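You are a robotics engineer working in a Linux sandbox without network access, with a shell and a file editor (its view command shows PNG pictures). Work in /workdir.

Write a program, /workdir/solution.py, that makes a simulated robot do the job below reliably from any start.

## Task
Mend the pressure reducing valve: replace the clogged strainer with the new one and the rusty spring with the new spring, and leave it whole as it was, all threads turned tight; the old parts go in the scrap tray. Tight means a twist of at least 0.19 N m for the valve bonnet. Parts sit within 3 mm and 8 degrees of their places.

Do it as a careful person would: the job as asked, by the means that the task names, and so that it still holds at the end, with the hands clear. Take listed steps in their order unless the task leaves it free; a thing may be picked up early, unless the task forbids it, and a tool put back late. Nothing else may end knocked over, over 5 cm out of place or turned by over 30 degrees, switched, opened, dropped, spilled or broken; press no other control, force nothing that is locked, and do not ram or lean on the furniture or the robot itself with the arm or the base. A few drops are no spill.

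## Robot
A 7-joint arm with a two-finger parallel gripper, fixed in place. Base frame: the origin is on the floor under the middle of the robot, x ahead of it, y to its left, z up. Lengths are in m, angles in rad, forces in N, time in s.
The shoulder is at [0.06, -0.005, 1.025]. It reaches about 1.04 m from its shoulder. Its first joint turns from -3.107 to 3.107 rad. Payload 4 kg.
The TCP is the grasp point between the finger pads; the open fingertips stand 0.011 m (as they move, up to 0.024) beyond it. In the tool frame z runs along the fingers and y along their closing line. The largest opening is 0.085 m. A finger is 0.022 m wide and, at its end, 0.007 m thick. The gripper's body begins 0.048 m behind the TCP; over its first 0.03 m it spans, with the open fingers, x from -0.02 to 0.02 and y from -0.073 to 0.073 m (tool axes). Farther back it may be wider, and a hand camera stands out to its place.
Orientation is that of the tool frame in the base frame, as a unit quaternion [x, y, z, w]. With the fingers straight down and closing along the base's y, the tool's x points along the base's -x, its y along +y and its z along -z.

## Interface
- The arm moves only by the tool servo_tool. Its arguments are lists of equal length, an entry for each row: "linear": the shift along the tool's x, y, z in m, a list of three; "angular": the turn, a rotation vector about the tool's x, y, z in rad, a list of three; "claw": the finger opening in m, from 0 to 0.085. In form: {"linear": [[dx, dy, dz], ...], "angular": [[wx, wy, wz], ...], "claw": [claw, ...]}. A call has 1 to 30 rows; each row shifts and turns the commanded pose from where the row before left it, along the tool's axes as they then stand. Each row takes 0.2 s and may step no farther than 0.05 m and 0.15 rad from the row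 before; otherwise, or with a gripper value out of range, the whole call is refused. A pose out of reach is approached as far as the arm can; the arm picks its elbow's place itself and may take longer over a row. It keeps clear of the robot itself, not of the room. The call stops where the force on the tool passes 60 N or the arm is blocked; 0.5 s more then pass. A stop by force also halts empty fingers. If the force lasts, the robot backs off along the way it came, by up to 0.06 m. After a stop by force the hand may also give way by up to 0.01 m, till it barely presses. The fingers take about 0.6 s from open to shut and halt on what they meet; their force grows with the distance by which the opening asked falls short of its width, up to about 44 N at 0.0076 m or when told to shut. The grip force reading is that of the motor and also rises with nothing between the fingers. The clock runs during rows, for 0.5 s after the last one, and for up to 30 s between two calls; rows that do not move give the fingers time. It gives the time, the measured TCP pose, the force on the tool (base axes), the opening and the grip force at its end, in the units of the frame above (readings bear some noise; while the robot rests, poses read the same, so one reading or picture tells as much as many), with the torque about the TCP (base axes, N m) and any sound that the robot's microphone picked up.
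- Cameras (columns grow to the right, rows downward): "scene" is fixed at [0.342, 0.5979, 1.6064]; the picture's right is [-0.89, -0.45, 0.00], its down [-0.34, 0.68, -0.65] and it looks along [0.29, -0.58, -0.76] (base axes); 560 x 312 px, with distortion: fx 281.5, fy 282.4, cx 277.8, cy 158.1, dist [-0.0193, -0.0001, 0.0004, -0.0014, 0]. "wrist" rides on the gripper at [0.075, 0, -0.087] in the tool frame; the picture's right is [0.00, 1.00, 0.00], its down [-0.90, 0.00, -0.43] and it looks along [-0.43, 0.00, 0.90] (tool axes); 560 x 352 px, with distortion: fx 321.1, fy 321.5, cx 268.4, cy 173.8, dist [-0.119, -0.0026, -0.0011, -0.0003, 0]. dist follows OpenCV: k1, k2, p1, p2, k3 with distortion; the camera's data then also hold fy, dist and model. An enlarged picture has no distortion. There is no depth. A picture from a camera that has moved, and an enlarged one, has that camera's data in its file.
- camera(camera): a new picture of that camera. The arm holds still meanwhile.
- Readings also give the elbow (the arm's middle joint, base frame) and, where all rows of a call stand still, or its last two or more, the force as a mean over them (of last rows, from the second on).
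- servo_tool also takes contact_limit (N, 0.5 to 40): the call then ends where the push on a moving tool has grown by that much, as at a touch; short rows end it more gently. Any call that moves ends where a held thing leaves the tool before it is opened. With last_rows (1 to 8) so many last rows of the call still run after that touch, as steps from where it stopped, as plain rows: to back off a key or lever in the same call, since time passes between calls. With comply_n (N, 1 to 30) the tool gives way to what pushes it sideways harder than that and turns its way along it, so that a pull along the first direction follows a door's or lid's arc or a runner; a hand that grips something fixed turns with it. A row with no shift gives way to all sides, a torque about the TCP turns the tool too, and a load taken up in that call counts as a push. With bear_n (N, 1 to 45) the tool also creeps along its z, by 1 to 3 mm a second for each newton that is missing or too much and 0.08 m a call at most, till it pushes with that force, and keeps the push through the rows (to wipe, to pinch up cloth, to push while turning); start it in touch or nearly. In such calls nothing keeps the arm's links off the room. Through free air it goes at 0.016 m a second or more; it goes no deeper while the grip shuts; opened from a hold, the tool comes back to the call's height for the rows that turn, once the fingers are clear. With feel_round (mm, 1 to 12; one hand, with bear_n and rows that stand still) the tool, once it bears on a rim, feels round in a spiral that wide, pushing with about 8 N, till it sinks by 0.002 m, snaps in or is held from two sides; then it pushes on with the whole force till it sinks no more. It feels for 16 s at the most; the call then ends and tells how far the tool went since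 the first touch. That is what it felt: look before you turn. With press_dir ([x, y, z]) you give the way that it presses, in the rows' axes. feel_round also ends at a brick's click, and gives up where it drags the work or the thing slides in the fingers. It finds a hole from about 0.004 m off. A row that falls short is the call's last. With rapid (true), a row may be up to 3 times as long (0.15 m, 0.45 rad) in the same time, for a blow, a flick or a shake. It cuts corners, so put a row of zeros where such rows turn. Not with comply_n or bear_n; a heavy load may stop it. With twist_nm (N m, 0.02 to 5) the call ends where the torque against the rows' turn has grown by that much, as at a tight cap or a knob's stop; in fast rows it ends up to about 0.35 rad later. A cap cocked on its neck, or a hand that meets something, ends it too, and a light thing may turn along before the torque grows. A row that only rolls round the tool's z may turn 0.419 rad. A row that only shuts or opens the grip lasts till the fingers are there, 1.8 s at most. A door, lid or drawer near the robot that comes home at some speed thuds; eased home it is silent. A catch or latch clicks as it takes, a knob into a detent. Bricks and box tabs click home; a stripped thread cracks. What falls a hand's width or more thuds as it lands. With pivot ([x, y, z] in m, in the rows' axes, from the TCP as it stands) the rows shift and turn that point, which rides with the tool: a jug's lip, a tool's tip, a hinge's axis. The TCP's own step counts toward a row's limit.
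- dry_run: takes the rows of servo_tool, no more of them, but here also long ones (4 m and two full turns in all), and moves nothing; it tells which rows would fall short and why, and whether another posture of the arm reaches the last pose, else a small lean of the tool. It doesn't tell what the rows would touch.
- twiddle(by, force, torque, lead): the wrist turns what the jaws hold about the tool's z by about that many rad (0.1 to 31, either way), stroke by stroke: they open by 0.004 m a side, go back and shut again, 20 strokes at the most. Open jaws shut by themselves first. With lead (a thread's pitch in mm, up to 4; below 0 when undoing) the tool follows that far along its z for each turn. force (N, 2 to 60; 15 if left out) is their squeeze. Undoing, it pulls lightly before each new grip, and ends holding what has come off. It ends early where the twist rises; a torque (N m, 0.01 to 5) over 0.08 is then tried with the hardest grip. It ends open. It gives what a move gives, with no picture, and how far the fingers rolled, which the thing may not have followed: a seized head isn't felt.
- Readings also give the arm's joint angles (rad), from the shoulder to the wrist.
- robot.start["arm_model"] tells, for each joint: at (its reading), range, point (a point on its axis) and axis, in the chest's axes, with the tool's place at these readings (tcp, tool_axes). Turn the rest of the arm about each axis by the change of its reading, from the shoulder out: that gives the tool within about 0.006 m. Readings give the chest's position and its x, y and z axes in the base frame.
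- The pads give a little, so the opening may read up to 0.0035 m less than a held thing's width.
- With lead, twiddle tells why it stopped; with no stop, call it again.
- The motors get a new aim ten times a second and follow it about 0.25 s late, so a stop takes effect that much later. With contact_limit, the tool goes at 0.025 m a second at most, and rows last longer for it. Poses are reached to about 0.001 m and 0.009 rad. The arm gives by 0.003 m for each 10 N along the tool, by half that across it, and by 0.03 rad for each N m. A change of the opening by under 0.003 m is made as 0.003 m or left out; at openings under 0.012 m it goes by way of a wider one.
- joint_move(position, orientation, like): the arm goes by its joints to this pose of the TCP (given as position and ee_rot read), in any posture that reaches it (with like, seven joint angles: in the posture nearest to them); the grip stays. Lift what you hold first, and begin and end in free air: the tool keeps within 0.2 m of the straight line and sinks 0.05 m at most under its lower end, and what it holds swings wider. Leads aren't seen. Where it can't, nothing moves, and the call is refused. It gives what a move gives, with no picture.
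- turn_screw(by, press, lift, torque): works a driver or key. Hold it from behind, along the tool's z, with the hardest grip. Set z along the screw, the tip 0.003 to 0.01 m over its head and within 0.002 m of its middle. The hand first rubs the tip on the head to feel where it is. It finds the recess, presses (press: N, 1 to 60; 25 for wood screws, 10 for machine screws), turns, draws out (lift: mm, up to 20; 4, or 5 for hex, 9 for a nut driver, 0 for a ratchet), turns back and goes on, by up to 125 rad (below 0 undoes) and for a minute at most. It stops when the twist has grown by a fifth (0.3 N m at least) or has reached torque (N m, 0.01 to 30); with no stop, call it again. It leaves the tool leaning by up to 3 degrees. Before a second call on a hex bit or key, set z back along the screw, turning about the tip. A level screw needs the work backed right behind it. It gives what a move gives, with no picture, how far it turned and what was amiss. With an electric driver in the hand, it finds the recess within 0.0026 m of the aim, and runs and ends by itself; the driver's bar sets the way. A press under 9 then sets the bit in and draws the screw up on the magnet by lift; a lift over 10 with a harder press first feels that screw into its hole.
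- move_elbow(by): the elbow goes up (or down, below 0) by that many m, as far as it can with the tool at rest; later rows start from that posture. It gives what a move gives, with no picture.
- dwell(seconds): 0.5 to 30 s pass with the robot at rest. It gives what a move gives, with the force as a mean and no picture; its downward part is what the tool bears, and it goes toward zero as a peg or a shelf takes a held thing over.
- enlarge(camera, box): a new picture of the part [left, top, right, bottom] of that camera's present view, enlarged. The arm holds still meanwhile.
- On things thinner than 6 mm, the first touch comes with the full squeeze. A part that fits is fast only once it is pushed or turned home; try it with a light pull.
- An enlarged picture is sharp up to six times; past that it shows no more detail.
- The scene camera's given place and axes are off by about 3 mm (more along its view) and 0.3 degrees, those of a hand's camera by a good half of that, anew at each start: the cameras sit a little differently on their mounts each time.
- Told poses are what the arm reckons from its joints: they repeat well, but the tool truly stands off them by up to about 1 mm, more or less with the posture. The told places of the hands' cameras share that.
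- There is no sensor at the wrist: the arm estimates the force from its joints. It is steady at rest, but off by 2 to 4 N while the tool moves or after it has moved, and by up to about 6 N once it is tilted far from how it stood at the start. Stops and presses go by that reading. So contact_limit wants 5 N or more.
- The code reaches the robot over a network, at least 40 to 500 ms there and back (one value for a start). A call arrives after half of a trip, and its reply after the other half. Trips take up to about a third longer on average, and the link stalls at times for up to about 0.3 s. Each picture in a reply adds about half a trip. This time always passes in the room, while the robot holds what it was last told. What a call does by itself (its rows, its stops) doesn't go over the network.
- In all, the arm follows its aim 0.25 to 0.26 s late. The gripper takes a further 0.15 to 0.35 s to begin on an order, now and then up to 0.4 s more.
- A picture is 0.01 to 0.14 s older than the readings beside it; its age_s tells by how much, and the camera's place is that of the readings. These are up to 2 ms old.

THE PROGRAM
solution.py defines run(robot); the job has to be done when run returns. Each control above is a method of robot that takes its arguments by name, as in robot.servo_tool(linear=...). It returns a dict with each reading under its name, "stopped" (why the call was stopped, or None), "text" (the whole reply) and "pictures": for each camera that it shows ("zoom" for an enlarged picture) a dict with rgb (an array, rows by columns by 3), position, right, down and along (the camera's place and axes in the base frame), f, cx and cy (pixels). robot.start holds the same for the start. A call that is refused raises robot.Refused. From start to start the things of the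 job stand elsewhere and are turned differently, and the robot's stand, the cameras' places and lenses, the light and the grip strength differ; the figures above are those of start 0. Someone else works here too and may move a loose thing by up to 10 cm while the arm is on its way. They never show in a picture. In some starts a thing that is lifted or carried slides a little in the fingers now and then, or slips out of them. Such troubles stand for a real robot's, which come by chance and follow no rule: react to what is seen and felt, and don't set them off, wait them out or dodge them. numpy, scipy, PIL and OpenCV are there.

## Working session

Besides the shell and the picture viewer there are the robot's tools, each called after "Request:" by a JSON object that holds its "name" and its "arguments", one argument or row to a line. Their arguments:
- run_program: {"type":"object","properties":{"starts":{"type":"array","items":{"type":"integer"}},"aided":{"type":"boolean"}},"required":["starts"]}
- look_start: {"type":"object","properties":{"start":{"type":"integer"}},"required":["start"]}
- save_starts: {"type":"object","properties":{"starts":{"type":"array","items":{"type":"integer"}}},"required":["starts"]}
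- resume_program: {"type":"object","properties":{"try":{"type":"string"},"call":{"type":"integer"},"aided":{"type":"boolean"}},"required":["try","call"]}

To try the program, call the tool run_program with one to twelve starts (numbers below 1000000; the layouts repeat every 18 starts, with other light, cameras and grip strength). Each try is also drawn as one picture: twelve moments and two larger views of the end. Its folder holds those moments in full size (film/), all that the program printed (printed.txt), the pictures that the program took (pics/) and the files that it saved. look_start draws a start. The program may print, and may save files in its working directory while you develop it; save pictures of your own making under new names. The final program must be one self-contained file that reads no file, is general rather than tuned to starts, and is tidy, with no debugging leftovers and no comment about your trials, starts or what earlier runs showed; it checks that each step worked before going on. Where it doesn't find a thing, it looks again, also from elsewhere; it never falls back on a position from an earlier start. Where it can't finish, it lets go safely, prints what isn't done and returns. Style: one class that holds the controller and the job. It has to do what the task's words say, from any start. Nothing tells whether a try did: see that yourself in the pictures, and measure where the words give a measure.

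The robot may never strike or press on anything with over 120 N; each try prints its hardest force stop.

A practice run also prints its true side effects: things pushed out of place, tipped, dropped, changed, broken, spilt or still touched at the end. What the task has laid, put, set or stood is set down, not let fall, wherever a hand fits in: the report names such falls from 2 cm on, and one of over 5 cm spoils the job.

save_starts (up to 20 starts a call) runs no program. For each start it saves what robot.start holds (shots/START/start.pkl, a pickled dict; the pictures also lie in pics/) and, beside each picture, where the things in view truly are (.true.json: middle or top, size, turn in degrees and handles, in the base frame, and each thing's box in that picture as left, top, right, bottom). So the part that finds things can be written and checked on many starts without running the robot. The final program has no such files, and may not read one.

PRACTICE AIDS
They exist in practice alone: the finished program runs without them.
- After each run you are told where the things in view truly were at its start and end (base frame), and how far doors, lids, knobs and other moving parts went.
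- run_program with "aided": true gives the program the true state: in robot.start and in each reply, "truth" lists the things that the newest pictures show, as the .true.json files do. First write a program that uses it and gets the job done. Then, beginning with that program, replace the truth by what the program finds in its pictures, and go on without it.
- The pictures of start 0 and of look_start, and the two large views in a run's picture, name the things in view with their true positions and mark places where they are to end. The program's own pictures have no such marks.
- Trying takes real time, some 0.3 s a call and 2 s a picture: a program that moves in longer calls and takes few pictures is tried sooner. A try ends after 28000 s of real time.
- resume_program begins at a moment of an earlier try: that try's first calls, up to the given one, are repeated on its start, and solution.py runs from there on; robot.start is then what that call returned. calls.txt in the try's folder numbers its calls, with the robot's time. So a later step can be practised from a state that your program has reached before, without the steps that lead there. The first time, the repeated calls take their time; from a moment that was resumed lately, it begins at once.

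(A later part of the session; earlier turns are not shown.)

```bash
cd /workdir; ls; ls dev; wc -l dev/main.py; sed -n 1,420p dev/main.py
```

```text
dev
pics
runs
shots
solution.py
start0
a.png
b.png
base.py
bonnet.png
c.png
cam.py
cartridge.png
col.py
e1.py
e10.py
e11.py
e12.py
e2.py
e3.py
e4.py
e5.py
e6.py
e7.py
e8.py
e9.py
ed.py
exp_bonnet.py
hand_front.png
hand_side.png
harness.py
kin.py
lg.sh
m_scene0.png
m_scene1.png
m_wrist0.png
m_wrist1.png
main.py
main_030.py
meas.py
mont.py
o0.txt
o1.txt
o_body.png
o_clog.png
o_str.png
off.py
ops.py
plate.png
s_cart.png
s_plate.png
s_sprz.png
s_strz.png
t1.py
t10.py
t11.py
t2.py
t3.py
t4.py
t5.py
t6.py
t7.py
t8.py
t9.py
tile.py
tools.py
v1.py
v2.py
x1.py
1616 dev/main.py
"""Mends the pressure reducing valve: new strainer, new spring, bonnet tight, old parts in the tray.

Every part is a solid of revolution. Its pose is found by fitting its outline to the edges in the
hand camera's pictures. A height map of the bench tells where the hand may grip, travel and set down.
"""
from collections import Counter, namedtuple
from functools import cache
from itertools import islice, product
from types import SimpleNamespace

import cv2
import numpy as np
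from scipy.spatial.transform import Rotation

MM = 0.001
DEG = np.pi / 180
TURN = 2 * np.pi
UP = np.array([0.0, 0.0, 1.0])

# Heights of the workplace's surfaces, and footprints of the things on it.
BENCH, STAND, BOARD, TRAY_FLOOR, TRAY_RIM = 0.740, 0.748, 0.757, 0.744, 0.770
STAND_SIZE, BOARD_SIZE, TRAY_SIZE = (0.14, 0.22), (0.17, 0.24), (0.15, 0.19)

# Colours as (log red/green, log blue/green, log brightness) less the bench's: means and spreads.
TINTS = {
    "bench": [((0.0, 0.0, -0.2), (0.035, 0.04, 0.6))],
    "yellow": [((0.26, -0.15, 0.25), (0.06, 0.07, 0.3)), ((0.1, -0.1, 0.45), (0.06, 0.07, 0.15)),
               ((0.28, -0.4, -0.4), (0.09, 0.13, 0.6))],
    "grey": [((0.12, 0.15, -0.5), (0.05, 0.06, 1.2)), ((0.16, 0.05, 0.1), (0.05, 0.06, 0.6))],
    "green": [((-0.25, -0.15, 0.0), (0.08, 0.08, 0.6)), ((-0.6, -0.38, -0.7), (0.2, 0.14, 0.9))],
    "red": [((0.85, 0.13, 0.0), (0.25, 0.08, 0.5))],
    "rust": [((0.68, -0.3, -0.8), (0.15, 0.12, 0.7)), ((0.6, -0.08, -2.2), (0.12, 0.1, 0.4))],
}

Pose = namedtuple("Pose", "foot axis")
Part = namedtuple("Part", "name corners height radius tints width hold seat rests pitch socket pin")


def make_part(name, outline, tints=(), width=0, hold=0, seat=0.0, rests=(0,), pitch=0, socket=0.0, pin=0):
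    """A solid of revolution.

    outline: (radius, height) corners in mm, anticlockwise; width, hold: how wide it is where the
    fingers take it and how far up that is, in mm; seat: the height of its foot in the valve;
    rests: the tilts in degrees at which it lies still on a flat surface; pitch: of a spring's coils;
    socket: the height below which the valve hides it; pin: how much of its top bears no weight, in mm.
    """
    radii, heights = zip(*outline)
    return Part(name, tuple(outline), (max(heights) + min(heights)) * MM, max(radii) * MM, tints, width * MM,
                hold * MM, seat, tuple(rest * DEG for rest in rests), pitch * MM, socket, pin * MM)


SIEVE = [(15.6, 0), (18.8, 0), (18.8, 4), (18.8, 30), (18.8, 34), (15.6, 34)]
COIL = [(9, 2.5), (12.4, 2.5), (12.4, 37.5), (9, 37.5)]
OLD_STRAINER = make_part("clogged strainer", SIEVE, ("rust",), 38, 27, 0.792, (0, 90), socket=0.810)
NEW_STRAINER = make_part("new strainer", SIEVE, ("grey",), 38, 27, 0.792, (0, 90), socket=0.810)
OLD_SPRING = make_part("rusty spring", COIL, ("rust",), 26, 25, 0.835, (0, 90), 5.5)
NEW_SPRING = make_part("new spring", COIL, ("shiny",), 26, 25, 0.835, (0, 90), 5.5)
CARTRIDGE = make_part(
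    "valve cartridge",
    [(0, 0), (12.5, 0), (14.7, 3), (14.7, 11.5), (12.3, 12.3), (12.3, 22.5), (14.7, 23), (14.7, 31),
     (20.4, 31), (20.4, 38), (20.4, 40), (7.9, 40), (7.9, 51.5), (6.2, 54), (0, 54)],
    ("grey", "yellow"), 41, 36, 0.795, (0, 78, 135, 180), socket=0.826)
PLATE = make_part(
    "spring plate",
    [(0, 0), (6.2, 0), (7.9, 2.3), (7.9, 9), (14.5, 9), (14.5, 17.8), (5, 18), (5, 23), (0, 23)],
    ("green",), 29, 14, 0.866, (0, 47, 90, 180), pin=5)
BONNET = make_part(
    "valve bonnet",
    [(25, 0), (29, 0), (29, 13), (26, 14), (26, 41), (21, 51), (21, 95), (18, 98), (13.3, 98),
     (13.3, 107), (12, 109), (0, 109), (0, 92), (17, 92), (17, 48), (25, 38)],
    ("grey", "green"), 43, 64, 0.798, (0, 96, 112, 180))
BODY = make_part("valve body", [(0, 0), (27, 0), (27, 17), (25.8, 20), (21.2, 20), (19.7, 18.5),
                                (19.7, 2), (0, 2)], ("yellow",), seat=0.790)


def outline_of(part):
    return np.array(part.corners) * MM


@cache
def section_of(part):
    """The part's cut as a picture, four pixels to the millimetre and a little thinner than it is."""
    section = np.zeros((480, 140), np.uint8)
    cv2.fillPoly(section, [np.round(np.array(part.corners) * 4 + (4, 8)).astype(np.int32)], 1)
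    section = cv2.erode(section, np.ones((5, 5), np.uint8))
    section[:, 4:7] = section[:, 7:8]
    return section.astype(np.float32)


def unit(v):
    return v / np.linalg.norm(v, axis=-1, keepdims=True)


def heading(angle):
    return np.array([np.cos(angle), np.sin(angle), 0.0])


def wrap(angle):
    return (angle + np.pi) % TURN - np.pi


def tilt_of(pose):
    return np.arccos(np.clip(pose.axis[2], -1, 1))


def along(pose, height):
    return pose.foot + pose.axis * height


def middle(part, pose):
    return along(pose, part.height / 2)


def frame(axis):
    """Columns: two directions across the axis, and the axis."""
    side = unit(np.cross(axis, (0.4, 0.6, 0.7)))
    return np.column_stack([side, np.cross(axis, side), axis])


def revolve(r, h, angle):
    return np.stack(np.broadcast_arrays(r * np.cos(angle), r * np.sin(angle), h), -1).reshape(-1, 3)


def circle(r, spacing):
    return np.linspace(0, TURN, max(8, int(TURN * r / spacing)), endpoint=False)


def stretches(part, spacing):
    """For each stretch of the outline: its direction, and (radius, height) points along it."""
    for a, b in zip(outline_of(part), np.roll(outline_of(part), -1, 0)):
        if max(a[0], b[0]) > 0:
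            count = max(1, round(np.linalg.norm(b - a) / spacing))
            yield unit(b - a), a + (b - a) * (np.arange(count)[:, None] + 0.5) / count


def skin(part, pose, spacing):
    """Points all over a part's surface."""
    rings = [*outline_of(part), *(rh for _, run in stretches(part, spacing) for rh in run)]
    points = np.vstack([revolve(r, h, circle(r, spacing)) for r, h in rings])
    return pose.foot + points @ frame(pose.axis).T


def top_of(part, pose):
    return skin(part, pose, 5 * MM)[:, 2].max()


def in_sight(part, points, eye):
    """Which points the part itself leaves visible; points and eye are in the part's axes."""
    steps = np.linspace(0.2, 1, 28) ** 2 * np.hypot(part.height, 2 * part.radius) - 1.5 * MM
    rays = points[:, None] + unit(eye - points)[:, None] * steps[:, None]
    cells = np.stack([np.hypot(rays[..., 0], rays[..., 1]), rays[..., 2]], -1) * 4 / MM + (4, 8)
    return lookup(section_of(part), cells).max(1) < 0.5


def outline_curves(part, eye, spacing):
    """The rims of a solid, and its silhouettes for an eye given in its own axes."""
    away, bearing = np.hypot(eye[0], eye[1]) + 1e-9, np.arctan2(eye[1], eye[0])
    for r, h in filter(first, outline_of(part)):
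        angle = circle(r, spacing)
        yield revolve(r, h, angle), revolve(1, 0, angle + np.pi / 2)
    for (dr, dh), run in stretches(part, spacing / 2):
        if dh > 0.5:
            cosine = (run[:, 0] + dr / dh * (eye[2] - run[:, 1])) / away
            r, h = run[np.abs(cosine) < 1].T
            for sign in (-1, 1):
                angle = bearing + sign * np.arccos(cosine[np.abs(cosine) < 1])
                yield revolve(r, h, angle), revolve(dr, dh, angle)


def coil_curves(part, spacing):
    """The two edges of a spring's wire."""
    turns = np.arange(0.1, part.height / part.pitch - 0.1, spacing / (TURN * part.radius))
    for angle in (TURN * turns, TURN * turns + np.pi):
        yield (revolve(part.radius, turns * part.pitch, angle),
               revolve(1, part.pitch / (TURN * part.radius), angle + np.pi / 2))


def contour(part, pose, view, spacing, coils=False):
    """Points and tangents of the edges that show from the eye; from the side, a spring shows as coils."""
    axes = frame(pose.axis)
    eye = (view.eye - pose.foot) @ axes
    coils = coils and part.pitch and np.hypot(eye[0], eye[1]) > 1.4 * abs(eye[2] - part.height / 2)
    curves = coil_curves(part, spacing) if coils else outline_curves(part, eye, spacing)
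    points, tangents = map(np.vstack, zip(*curves))
    seen = in_sight(part, points, eye) & (np.abs(np.sum(tangents * unit(eye - points), 1)) < 0.9)
    if coils:
        seen &= np.sum(points[:, :2] * (eye - points)[:, :2], 1) > 0
    return pose.foot + points[seen] @ axes.T, tangents[seen] @ axes.T


def face(part, pose, view):
    """Points spread over the surface that shows from the eye."""
    axes = frame(pose.axis)
    spacing = part.radius / 3
    eye = (view.eye - pose.foot) @ axes
    points = []
    for (dr, dh), run in stretches(part, spacing):
        for r, h in run:
            angle = circle(r, spacing)
            ring = revolve(r, h, angle)
            points.append(ring[np.sum(unit(eye - ring) * revolve(dh, -dr, angle), 1) > 0.45])
    points = np.vstack(points)
    return pose.foot + points[in_sight(part, points, eye)] @ axes.T


def resting(part, xy, ground, tilt, bearing):
    """The pose of a part that rests on level ground with its middle over xy."""
    axis = heading(bearing) * np.sin(tilt) + UP * np.cos(tilt)
    low = np.min(np.minimum(outline_of(part), (np.inf, part.height - part.pin)) @ (-np.sin(tilt), np.cos(tilt)))
    foot = np.array([*xy[:2], 0.0]) - axis * part.height / 2
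    foot[2] = ground - (low if tilt else 0)
    return Pose(foot, axis)


def lookup(image, uv):
    """Reads an image at pixel positions; 0 outside it."""
    count = uv.size // 2
    flat = np.zeros((count // 256 + 1, 256, 2), np.float32)
    flat.reshape(-1, 2)[:count] = uv.reshape(-1, 2)
    values = cv2.remap(image, flat, None, cv2.INTER_LINEAR).reshape(-1, *image.shape[2:])
    return values[:count].reshape(uv.shape[:-1] + image.shape[2:])


def project(view, points):
    local = (points - view.eye) @ view.axes.T
    return local[..., :2] / np.maximum(local[..., 2:], 0.01) * view.focal + view.centre


def normals_in(view, points, tangents):
    step = unit(project(view, points + tangents * 1e-4) - project(view, points) + 1e-12)
    return np.stack([-step[:, 1], step[:, 0]], -1)


def chroma(rgb):
    logs = np.log(cv2.GaussianBlur(rgb.astype(np.float32), (0, 0), 1.2) + 6)
    return np.stack([logs[..., 0] - logs[..., 1], logs[..., 2] - logs[..., 1], logs.mean(2)], -1)


def bench_tone(rgb):
    """The bench's colour: that of the widest greenish area in a picture."""
    tones = chroma(rgb).reshape(-1, 3)
    tones = tones[tones[:, 2] > 4]
    greenish = tones[:, 0] + tones[:, 1] / 2
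    return np.median(tones[greenish < np.percentile(greenish, 10) + 0.05], 0)


def disc(radius):
    return cv2.getStructuringElement(cv2.MORPH_ELLIPSE, (2 * round(radius) + 1,) * 2)


def make_view(picture, tone, distance):
    """A picture's camera, its edges (as a structure tensor) and the share of each tint.

    clear marks the pixels that nothing known hides; valve is where the valve's axis stands.
    """
    rgb, scale = picture["rgb"], picture["f"] / distance
    logs = np.log(cv2.GaussianBlur(rgb.astype(np.float32), (0, 0), 1.0) + 25)
    light = logs.mean(2)
    layers = light[..., None] + 5 * cv2.GaussianBlur(logs - light[..., None], (0, 0), 1.0)
    gx, gy = cv2.Sobel(layers, -1, 1, 0, scale=1 / 8), cv2.Sobel(layers, -1, 0, 1, scale=1 / 8)
    tensor = np.stack([(gx * gx).mean(2), (gx * gy).mean(2), (gy * gy).mean(2)], -1)
    tones = chroma(rgb) - tone
    odds = {name: sum((1 + np.sum(((tones - mean) / spread) ** 2, 2) / 6) ** -5 for mean, spread in modes)
            for name, modes in TINTS.items()}
    odds["bench"] *= rgb[..., 0] < 235
    total = sum(odds.values())
    tints = {name: (value / total).astype(np.float32) for name, value in odds.items()}
    ridges = cv2.morphologyEx(light, cv2.MORPH_TOPHAT, disc(7 * MM * scale)) ** 2
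    tints["shiny"] = cv2.morphologyEx(tints["grey"] * ridges / (ridges + 0.15 ** 2), cv2.MORPH_CLOSE,
                                      disc(3 * MM * scale))
    return SimpleNamespace(
        eye=np.array(picture["position"], float),
        axes=np.array([picture["right"], picture["down"], picture["along"]], float),
        focal=np.array([picture["f"], picture.get("fy", picture["f"])]),
        centre=np.array([picture["cx"], picture["cy"]]), scale=scale, tensor=tensor, spread={},
        tints={name: cv2.GaussianBlur(share, (0, 0), MM * scale) for name, share in tints.items()},
        clear=np.ones(rgb.shape[:2], np.float32), valve=(np.inf, np.inf))


def blot_out(view, points):
    """Marks as hidden what some convex thing covers in a view."""
    if np.all((points - view.eye) @ view.axes[2] < 0.02):
        return
    hull = cv2.convexHull(np.clip(project(view, points), -9000, 9000).round().astype(np.int32))
    cv2.fillConvexPoly(view.clear, hull, 0)
    cv2.polylines(view.clear, [hull], True, 0, max(3, round(3 * MM * view.scale)))


def edginess(tensor, normal):
    """From 0 to 1, how clearly an edge with that normal shows; and how steep it is."""
    total = tensor[..., 0] + tensor[..., 2]
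    across = (tensor[..., 0] * normal[..., 0] ** 2 + tensor[..., 2] * normal[..., 1] ** 2
              + 2 * tensor[..., 1] * normal[..., 0] * normal[..., 1])
    return np.maximum(5 * across - 4 * total, 0) / (total + 0.025 ** 2), np.sqrt(total)


def spread_edges(view, pixels):
    """Edginess for twelve directions, each spread over some pixels."""
    if pixels not in view.spread:
        smooth = cv2.GaussianBlur(view.tensor, (0, 0), 0.5 + pixels / 4)
        layers = [edginess(smooth, heading(k * np.pi / 12))[0].astype(np.float32) for k in range(12)]
        view.spread[pixels] = [cv2.dilate(layer, disc(pixels)) for layer in layers]
    return view.spread[pixels]


def exposure(view, part, points):
    """Weights for points on a part: none for those down in the valve, equal shares for the rest."""
    x, y, z = np.moveaxis(points - (*view.valve, part.socket), -1, 0)
    outside = (z > 0) | (x * x + y * y > 0.028 ** 2)
    return outside / np.maximum(outside.sum(-1, keepdims=True), 0.3 * outside.shape[-1])


def rate(views, part, pose, shifts, leeway):
    """For each shift of the pose: how well the edges agree, and how well the colours do."""
    edges, colours, shown = (np.zeros(len(shifts)) for _ in range(3))
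    for view in views:
        points, tangents = contour(part, pose, view, part.radius / 4, coils=True)
        normals = normals_in(view, points, tangents)
        bins = np.round(np.arctan2(normals[:, 1], normals[:, 0]) * 12 / np.pi).astype(int) % 12
        points = points + shifts[:, None]
        uv = project(view, points)
        clear = lookup(view.clear, uv) * exposure(view, part, points)
        layers = spread_edges(view, round(leeway * view.scale))
        for k in np.unique(bins):
            along_it, across_it = (lookup(layers[turn % 12], uv[:, bins == k]) for turn in (k, k + 6))
            edges += np.sum((along_it - 0.4 * across_it) * clear[:, bins == k], 1)
        points = face(part, pose, view) + shifts[:, None]
        uv = project(view, points)
        tinted = sum(lookup(view.tints[tint], uv) for tint in part.tints)
        colours += np.sum(tinted * exposure(view, part, points), 1) * clear.sum(1)
        shown += clear.sum(1)
    shown = np.maximum(shown, 0.7)
    return edges / shown, colours / shown


def merit(edges, colours):
    return edges * (0.1 + 0.9 * colours ** 0.7)


def refine(views, part, pose, slack):
    """Draws the part's contour onto the nearest edges.

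    slack: how far the pose may shift along the axes (mm) and turn about them (degrees).
    """
    prior = np.diag((np.array(slack) * np.repeat([MM, DEG], 3)) ** -2.0)
    moved = np.zeros(6)
    for reach in np.array([2, 1.4, 1, 0.7, 0.5, 0.4, 0.4]) * MM:
        centre = middle(part, pose)
        normal, pull = prior.copy(), -prior @ moved
        for view in views:
            points, tangents = contour(part, pose, view, part.radius / 8)
            normals, uv = normals_in(view, points, tangents), project(view, points)
            scale = view.focal[0] / ((points - view.eye) @ view.axes[2])
            offsets = np.linspace(-2.5, 2.5, 21) * np.maximum(reach, 1 / scale[:, None])
            probes = uv[:, None] + normals[:, None] * (offsets * scale[:, None])[..., None]
            clarity, steepness = edginess(lookup(view.tensor, probes), normals[:, None])
            clarity *= np.exp(-np.linspace(-2.5, 2.5, 21) ** 2 / 2) * lookup(view.clear, probes)
            votes = clarity * steepness ** 2 + 1e-12
            misses = np.sum(votes * offsets, 1) / votes.sum(1)
            weights = clarity.max(1) * 30 * exposure(view, part, points) / (0.4 * MM + reach / 2) ** 2
            outward = normals @ view.axes[:2]
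            outward -= np.sum(normals * (uv - view.centre) / view.focal, 1)[:, None] * view.axes[2]
            rows = np.hstack([outward, np.cross(points - centre, outward)])
            normal += rows.T @ (rows * weights[:, None])
            pull += rows.T @ (misses * weights)
        step = np.linalg.solve(normal, pull)
        moved += step
        axis = Rotation.from_rotvec(step[3:]).apply(pose.axis)
        pose = Pose(centre + step[:3] - axis * part.height / 2, axis)
    return pose


def grid(span, step, heights=(0,)):
    ticks = np.arange(-round(span / step), round(span / step) + 1) * step
    return np.stack(np.meshgrid(ticks, ticks, heights), -1).reshape(-1, 3)


def likely_shifts(views, part, point, shifts, count):
    """Those shifts of a point that best bring it onto the part's colours in all views."""
    shares = []
    for view in views:
        tinted = cv2.blur(sum(view.tints[tint] for tint in part.tints), (round(2 * part.radius * view.scale),) * 2)
        shares.append(lookup(tinted, project(view, point + shifts)))
    return shifts[np.argsort(-np.min(shares, 0))[:count]]


def search(views, part, guesses, shifts, leeway):
    """Each guessed pose under the shift that suits it best, with its merit; the best first."""
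    found = []
    for guess in guesses:
        scores = merit(*rate(views, part, guess, shifts, leeway))
        found.append((scores.max(), guess._replace(foot=guess.foot + shifts[scores.argmax()])))
    return sorted(found, key=first, reverse=True)


def verdict(views, part, pose):
    return merit(*rate(views, part, pose, np.zeros((1, 3)), 0.6 * MM))[0]


def best_fit(views, part, rough, slack):
    """Refines each of some rough finds; the best outcome, with its merit."""
    poses = [refine(views, part, pose, slack) for _, pose in rough]
    return max(((verdict(views, part, pose), pose) for pose in poses), key=first)


def block(x, y, z, spacing=1e3):
    """Points through a box given by its bounds in mm; just its corners unless a spacing is given."""
    ticks = [np.linspace(low, high, int(np.ceil(abs(high - low) / spacing)) + 1) for low, high in (x, y, z)]
    return np.stack(np.meshgrid(*ticks), -1).reshape(-1, 3) * MM


def tip_length(gap):
    """How far the fingertips stand beyond the TCP at an opening."""
    return np.sqrt(0.0571 ** 2 - (gap / 2 - 0.005) ** 2) - 0.0326


def finger_blocks(gap):
    """The fingers and their links as boxes: x, y and z bounds in mm in the tool frame."""
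    half, tip = gap / 2 / MM, tip_length(gap) / MM
    boxes = [((-11, 11), (half, half + 7), (-20, tip)), ((-11, 11), (half, half + 14), (-20, tip - 6.5)),
```

```bash
cd /workdir; sed -n 420,830p dev/main.py
```

```text
    boxes = [((-11, 11), (half, half + 7), (-20, tip)), ((-11, 11), (half, half + 14), (-20, tip - 6.5)),
             ((-19, 19), (half + 4, half + 26), (-48, tip - 36)), ((-19, 19), (5, 70), (-80, -46))]
    return boxes + [(x, (-y[1], -y[0]), z) for x, y, z in boxes]


# The rest of the hand in the tool frame: palm, cable box, camera, wrist module and wrist.
HAND_BLOCKS = [((-37, 37), (-42, 42), (-145, -75)), ((-58, -35), (-20, 20), (-120, -83)),
               ((60, 98), (-15, 15), (-115, -80)), ((30, 77), (-47, 47), (-165, -138)),
               ((-48, 48), (-48, 48), (-330, -145))]

# The valve's stand about the valve's axis, from the bench up: x toward its front, y along its pipes.
STAND_BLOCKS = [((-70, 70), (-110, 110), (0, 8)), ((-20, 20), (-100, 100), (0, 59)),
                ((-27, 27), (70, 90), (0, 62)), ((-27, 27), (-90, -70), (0, 62)),
                ((-30, 30), (-30, 30), (0, 56)), ((30, 56), (-20, 20), (0, 60))]

SHOULDER = np.array([0.06, -0.005, 1.025])
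UPPER_ARM, FOREARM, HAND_LENGTH, ARM_SPAN = 0.421, 0.314, 0.31, (0.275, 0.715)
WRIST_BEND, WRIST_TURN = 1.95, 2.7
CAMERA_LEAN = 25.5 * DEG
ROCKING = 12 * DEG
OPEN = 0.085
THREAD_PITCH, THREAD_TURNS = 2 * MM, 4.0
FIRM_TWIST, LEAST_TWIST = 0.6, 0.28
WHOLE = [NEW_STRAINER, CARTRIDGE, NEW_SPRING, PLATE, BONNET]
SCRAP = [OLD_SPRING, OLD_STRAINER]
MOST_STEPS, MOST_FAILURES = 100, 8
AXIS_TRUST = {BODY: 0.9, BONNET: 0.8, OLD_STRAINER: 0.4, NEW_STRAINER: 0.4}

# Merits from which a part counts as plainly seen, and as seen at all.
PLAIN, FAINT = 0.55, 0.38

# The slack of a fit that keeps a part's height and tilt.
ON_THE_LEVEL = (9, 9, 0.1, 0.1, 0.1, 20)

# The map of the bench: its corner, its cells' size and their number along x and y.
MAP_CORNER, CELL, MAP_SHAPE = np.array([0.2, -0.85]), 2 * MM, (440, 800)
MAP_XY = MAP_CORNER + np.stack(np.indices(MAP_SHAPE), -1) * CELL
MAP_LEVELS = {"bench": (BENCH,), "yellow": (BENCH, BOARD), "red": (BENCH, TRAY_RIM), "grey": (STAND,),
              "green": (BOARD,), "rust": (BOARD,), "shiny": (BOARD,)}

# The hand with its closing line level: the camera stands out toward the heading; the fingers
# point straight down at lean 0, and more and more toward the heading as the lean grows.
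Stance = namedtuple("Stance", "position heading lean")
Slab = namedtuple("Slab", "centre angle size")
HOME = Stance(np.array([0.52, 0.0, 1.15]), 0.0, 0.0)

# Further surveys: how far ahead and aside the camera goes, and how far it turns outward.
OTHER_LOOKOUTS = [(-0.06, 0.06, 0.0), (0.12, -0.06, 15 * DEG)]


def tool_axes(stance):
    return Rotation.from_euler("ZYX", [stance.heading, -stance.lean, np.pi]).as_matrix()


def bearing_of(point):
    return np.arctan2(point[1] - SHOULDER[1], point[0] - SHOULDER[0])


def turn_of(stance):
    """How far the wrist is turned from the middle of its range."""
    return wrap(stance.heading - bearing_of(stance.position))


def raised(stance, by):
    return stance._replace(position=stance.position + UP * by)


def at_height(stance, height):
    return raised(stance, height - stance.position[2])


def within_reach(stance):
    """Whether the arm gets there with its elbow up and its upper arm sloping forward."""
    fingers = tool_axes(stance)[:, 2]
    wrist = stance.position - fingers * HAND_LENGTH - SHOULDER
    span = np.linalg.norm(wrist)
    if not ARM_SPAN[0] < span < ARM_SPAN[1] or abs(turn_of(stance)) > WRIST_TURN:
        return False
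    outward, rise = heading(np.arctan2(wrist[1], wrist[0])), np.arcsin(wrist[2] / span)
    rise += np.arccos((span ** 2 + UPPER_ARM ** 2 - FOREARM ** 2) / (2 * span * UPPER_ARM))
    forearm = unit(wrist - (outward * np.cos(rise) + UP * np.sin(rise)) * UPPER_ARM)
    return rise < 75 * DEG and forearm @ fingers > np.cos(WRIST_BEND)


def between(start, end, step, turn_step):
    """The stances on the straight way from one to another, without the wrist passing its stop."""
    begin, last = (bearing_of(stance.position) + turn_of(stance) for stance in (start, end))
    shift, turn, lean = end.position - start.position, last - begin, end.lean - start.lean
    count = int(max(np.linalg.norm(shift) / step, np.hypot(turn, lean) / turn_step)) + 1
    return [Stance(start.position + shift * t, begin + turn * t, start.lean + lean * t)
            for t in np.arange(1, count + 1) / count]


def through(stops, step, turn_step):
    """The stances along some stops, the first one included."""
    way = stops[:1]
    for stop in stops[1:]:
        if np.abs(np.hstack(stop) - np.hstack(way[-1])).max() > 0.1 * MM:
            way += between(way[-1], stop, step, turn_step)
    return way


def shell(boxes, spacing):
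    """Points over the faces of some boxes."""
    clouds = [block(*box, spacing) for box in boxes]
    return np.vstack([c[np.any((c == c.min(0)) | (c == c.max(0)), 1)] for c in clouds])


@cache
def hand_shell(*gaps):
    """Points over the hand in the tool frame, with the fingers at some openings."""
    return np.vstack([shell(HAND_BLOCKS, 8), *(shell(finger_blocks(gap), 3) for gap in gaps)])


def cells_of(points):
    cells = np.round((points[..., :2] - MAP_CORNER) / CELL).astype(int)
    return tuple(np.moveaxis(np.clip(cells, 0, np.array(MAP_SHAPE) - 1), -1, 0))


def headroom(relief, stance, points):
    """The least height above the relief of some points that ride with the hand."""
    world = stance.position + points @ tool_axes(stance).T
    return np.min(world[:, 2] - relief[cells_of(world)])


def around(place, radius):
    return np.linalg.norm(MAP_XY - place[:2], axis=2) < radius


def grown(mask, by):
    return cv2.dilate(mask.astype(np.uint8), disc(by / CELL)) > 0


def distance_within(mask):
    return cv2.distanceTransform(mask.astype(np.uint8), cv2.DIST_L2, 5) * CELL


def slab_axes(slab):
    return Rotation.from_rotvec(UP * slab.angle).as_matrix()


def inset(slab, xy):
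    """How far inside a rectangle some places lie."""
    return np.min(np.array(slab.size) / 2 - np.abs((xy - slab.centre) @ slab_axes(slab)[:2, :2]), -1)


def fit_slab(evidence, size):
    """The rectangle of that size that the evidence fills best, or None."""
    def contrast(centres, angle, band):
        total = 0
        for sign in (-1, 1):
            x, y = np.array(size) / 2 / MM + sign * band
            rim = block((-x, x), (-y, y), (0, 0), 10)
            rim = rim[np.any((rim == rim.max(0))[:, :2] | (rim == rim.min(0))[:, :2], 1)]
            xy = centres[:, None] + (rim @ slab_axes(Slab(None, angle, size)).T)[:, :2]
            total = total - sign * lookup(evidence, (xy - MAP_CORNER)[..., ::-1] / CELL).mean(1)
        return total.max(), angle, centres[total.argmax()]

    width = round(min(size) / CELL)
    centres = MAP_XY[::5, ::5][cv2.blur(evidence, (width, width))[::5, ::5] > 0.4]
    if not len(centres):
        return None
    _, angle, centre = max((contrast(centres, a * DEG, 12) for a in range(0, 180, 10)), key=first)
    for span, turn, band in ((12 * MM, 2 * DEG, 5), (3 * MM, 0.5 * DEG, 2)):
        centres = centre + grid(span, span / 4)[:, :2]
        _, angle, centre = max((contrast(centres, angle + k * turn, band) for k in range(-4, 5)), key=first)
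    return Slab(centre, angle, size) if contrast(centre[None], angle, 10)[0] > 0.35 else None


def first(entry):
    return entry[0]


def is_symmetric(part):
    return part.rests[-1] <= np.pi / 2


def flipped(part, pose):
    return Pose(along(pose, part.height), -pose.axis)


def guesses_at(part, xy, ground, tilts):
    """Poses of a part on the ground, for some tilts and all headings."""
    poses = []
    for tilt in tilts:
        count = max(1, round(np.sin(tilt) * max(24, part.height / (2.5 * MM))))
        level = is_symmetric(part) and np.isclose(tilt, np.pi / 2)
        poses += [resting(part, xy, ground, tilt, TURN * k / count) for k in range(count // (1 + level))]
    return poses


def squared(axis):
    """The axis that a part takes when the fingers close on it; both are in the tool frame."""
    return unit(axis * (1, 0, 1))


def pitch_of(axis):
    """The lean at which the hand holds upright a part that has some axis in the tool frame."""
    return np.arctan2(axis[0], -axis[2])


def next_rest(part, pitch, any_way_up):
    """How best to set down a part that is held at some pitch: a cost, the tilt at which it comes to rest,
    and the hand's lean. The part may rock a little way into its rest."""
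    choices = []
    for rest, sign in product(part.rests, (1, -1)):
        exact = wrap(pitch - sign * rest)
        lean = np.clip(exact, -20 * DEG, 67 * DEG)
        rocking = abs(exact - lean)
        cost = abs(lean) + 3 * rocking + 30 * max(0, rocking - ROCKING) + (0 if any_way_up else 3 * rest)
        choices.append((cost, rest, lean))
    return min(choices)


class ValveMender:
    """Drives the arm through the repair. A step that goes wrong raises RuntimeError; the job then
    takes stock of where everything is and goes on from there."""

    def __init__(self, robot):
        self.robot = robot
        self.troubles = (RuntimeError, ValueError, robot.Refused)
        self.read(robot.start)
        self.claw = OPEN
        self.lens = robot.start["pictures"]["wrist"]
        self.mounts = []
        self.sync(self.lens)
        self.lens_offset = np.zeros(3)
        self.tone = None
        self.maps = {name: np.zeros(MAP_SHAPE, np.float32) for name in MAP_LEVELS}
        self.overview = []
        self.board = self.tray = self.stand = self.valve = None
        self.stack = [OLD_STRAINER, CARTRIDGE, OLD_SPRING, PLATE, BONNET]
        self.loose = {NEW_STRAINER: None, NEW_SPRING: None}
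        self.last_place = {}
        self.fallen = set()
        self.mishaps = []
        self.held = self.in_hand = self.shown_in_hand = None
        self.calibrated = self.shaken = self.tight = False
        self.unscrewed = 0.0
        self.abandoned = []

    # Moving

    def read(self, reply):
        self.reply = reply
        self.position = np.array(reply["position"], float)
        self.axes = Rotation.from_quat(reply["ee_rot"]).as_matrix()
        self.fresh = True

    def sync(self, picture):
        """Takes the hand's pose from a picture's camera data, which are steadier than the readings."""
        camera = np.column_stack([picture[key] for key in ("right", "down", "along", "position")])
        if self.fresh:
            self.mounts.append(self.axes.T @ (camera - np.outer(self.position, (0, 0, 0, 1))))
        self.fresh = False
        self.mount = np.mean(self.mounts, 0)
        self.axes = Rotation.from_matrix(camera[:, :3] @ self.mount[:, :3].T).as_matrix()
        self.position = camera[:, 3] - self.axes @ self.mount[:, 3]

    def stance(self):
        side = self.axes[:, 1]
        return Stance(self.position, np.arctan2(side[0], -side[1]), np.arctan2(self.axes[2, 0], -self.axes[2, 2]))

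    def rows(self, stances):
        position, axes = self.position, self.axes
        linear, angular = [], []
        for stance in stances:
            linear.append(((stance.position - position) @ axes).tolist())
            angular.append(Rotation.from_matrix(axes.T @ tool_axes(stance)).as_rotvec().tolist())
            position, axes = stance.position, tool_axes(stance)
        return {"linear": linear, "angular": angular, "claw": [float(self.claw)] * len(stances)}

    def servo(self, **rows):
        """One call of the arm; tells whether it ran to its end, and raises if the held part is gone."""
        self.read(self.robot.servo_tool(**rows))
        part = self.held
        if part and self.reply["finger_gap"] < part.width * 0.6:
            self.held = None
            self.fallen.add(part)
            self.lose(part, self.position, "slipped out of the fingers")
        return not self.reply["stopped"]

    def follow(self, stances, **guard):
        """Goes through stances that lie close together; tells whether nothing stopped the hand."""
        return all(self.servo(**self.rows(stances[k:k + 30]), **guard) for k in range(0, len(stances), 30))

    def move(self, target, step=0.04, **guard):
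        return self.follow(between(self.stance(), target, step, 0.13), **guard)

    def roll(self, angle, lead=0.0, step=0.4, **guard):
        """Turns clockwise about the tool's axis, following a thread; gives the angle it turned."""
        before, count = turn_of(self.stance()), int(abs(angle) / step) + 1
        self.servo(linear=[[0, 0, lead * angle / count / TURN]] * count,
                   angular=[[0, 0, angle / count]] * count, claw=[self.claw] * count, **guard)
        return before - turn_of(self.stance())

    def grip(self, opening):
        self.claw = float(min(opening, OPEN))
        self.servo(linear=[[0, 0, 0]], angular=[[0, 0, 0]], claw=[self.claw])

    def arrived(self, target):
        turn = Rotation.from_matrix(self.axes.T @ tool_axes(target)).magnitude()
        return np.linalg.norm(self.position - target.position) < 6 * MM and turn < 3 * DEG

    def riders(self):
        """Points on the hand and on what it holds, in the tool frame."""
        if self.held:
            return np.vstack([hand_shell(self.held.width), skin(self.held, self.in_hand, 4 * MM)])
        return hand_shell(round(self.claw, 3), round(self.reply["finger_gap"], 2))

    def route(self, target):
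        """Stances that lead to a target, or to as near above it as is safe, low over what is in the way."""
        start = self.stance()
        stops = [start, target]
        if abs(wrap(target.heading - start.heading)) > 5 * DEG:
            stops[1:1] = [stance._replace(lean=20 * DEG) for stance in stops if stance.lean > 35 * DEG]
        way = through(stops, 0.025, 0.11)
        relief, riders = cv2.dilate(np.maximum(self.relief(), BENCH), disc(12 * MM / CELL)), self.riders()
        heights = np.array([stance.position[2] for stance in way])
        safe = heights + [14 * MM - headroom(relief, stance, riders) for stance in way]
        apart = np.abs(np.subtract.outer(range(len(way)), range(len(way))))
        ramps = np.max(safe - 0.02 * np.maximum(apart - 1, 0), 1)
        way = [raised(stance, by) for stance, by in zip(way, np.maximum(ramps - heights, 0))]
        return [start, *way, raised(target, max(0, safe[-1] - heights[-1]))]

    def travel(self, target):
        for _ in range(2):
            if self.contorted():
                self.swing(HOME)
            way = through(self.route(target), 0.04, 0.13)
            if self.follow(way[1:]) and not self.contorted():
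                if not self.arrived(way[-1]) and np.linalg.norm(self.position - way[-1].position) < 0.012:
                    self.move(way[-1])
                if self.arrived(way[-1]):
                    return
            self.swing(HOME)
        raise RuntimeError("the arm cannot get to where it should")

    def can_travel(self, target):
        way = self.route(target)
        way = way[1::len(way) // 28 + 1] + [target]
        return "every row is in reach" in self.robot.dry_run(**self.rows(way))["text"]

    def contorted(self):
        return abs(wrap(self.reply["joint angles"][0] - bearing_of(self.position))) > 1.3

    def swing(self, target):
        """Goes by the joints to a stance high over the bench, into the arm's plain posture."""
        if self.position[2] < HOME.position[2] - 0.1:
            start, outward = self.stance(), heading(bearing_of(self.position))
            above = at_height(start, HOME.position[2] - 0.1)
            nearer = above.position - outward * max(0, (above.position - SHOULDER) @ outward - 0.62)
            self.follow(through([start, raised(start, 0.06), above._replace(position=nearer)], 0.04, 0.13)[1:])
        try:
            self.read(self.robot.joint_move(
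                position=target.position.tolist(),
                orientation=Rotation.from_matrix(tool_axes(target)).as_quat().tolist(),
                like=[float(bearing_of(target.position)), 0.3, 0, 1.3, 0, 1.4, float(turn_of(target))]))
        except self.robot.Refused:
            self.move(target)

    # Seeing

    def look(self, point=None, span=0.05, seeking=None):
        """A view from the hand: all of it, or enlarged to a span round a point.

        What is known to stand in the way, other than the part sought, is masked.
        """
        rows, columns = self.lens["rgb"].shape[:2]
        size, eye = np.array([columns, rows]), self.position + self.axes @ self.mount[:, 3]
        box, distance = [0, 0, columns, rows], eye[2] - BENCH
        if point is not None:
            x, y, distance = (point - eye) @ self.axes @ self.mount[:, :3]
            half = np.minimum(self.lens["f"] * span / distance / rows, 0.5) * size
            centre = np.array([x, y]) / distance * self.lens["f"] + (self.lens["cx"], self.lens["cy"])
            centre = np.clip(centre, half, size - half)
            box = [int(edge) for edge in (*(centre - half), *(centre + half))]
        picture = self.robot.enlarge(camera="wrist", box=box)["pictures"]["zoom"]
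        self.sync(picture)
        if self.tone is None:
            self.tone = bench_tone(picture["rgb"])
        view = make_view(picture, self.tone, distance)
        view.eye += self.lens_offset @ view.axes
        if seeking is None or seeking is not self.held:
            for box in finger_blocks(self.reply["finger_gap"]):
                blot_out(view, self.position + block(*box) @ self.axes.T)
            if self.held:
                blot_out(view, skin(self.held, self.held_pose(), 5 * MM))
            for part, pose in self.loose.items():
                if pose and part is not seeking:
                    blot_out(view, skin(part, pose, 5 * MM))
            if seeking:
                view.valve = self.valve
        return view

    def held_pose(self):
        return Pose(self.position + self.axes @ self.in_hand.foot, self.axes @ self.in_hand.axis)

    def seat_of(self, part):
        rise = self.unscrewed * THREAD_PITCH if part is BONNET else 0.0
        return Pose(np.array([*self.valve, part.seat + rise]), UP)

    def hide_valve(self, view):
        for points in self.valve_shapes(1e3)[1:]:
            blot_out(view, points)

    def chart(self, views):
        """Enters views into the map, each place from the view that sees it most steeply."""
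        steepest = np.full(MAP_SHAPE, 0.6)
        for view in views:
            self.hide_valve(view)
```

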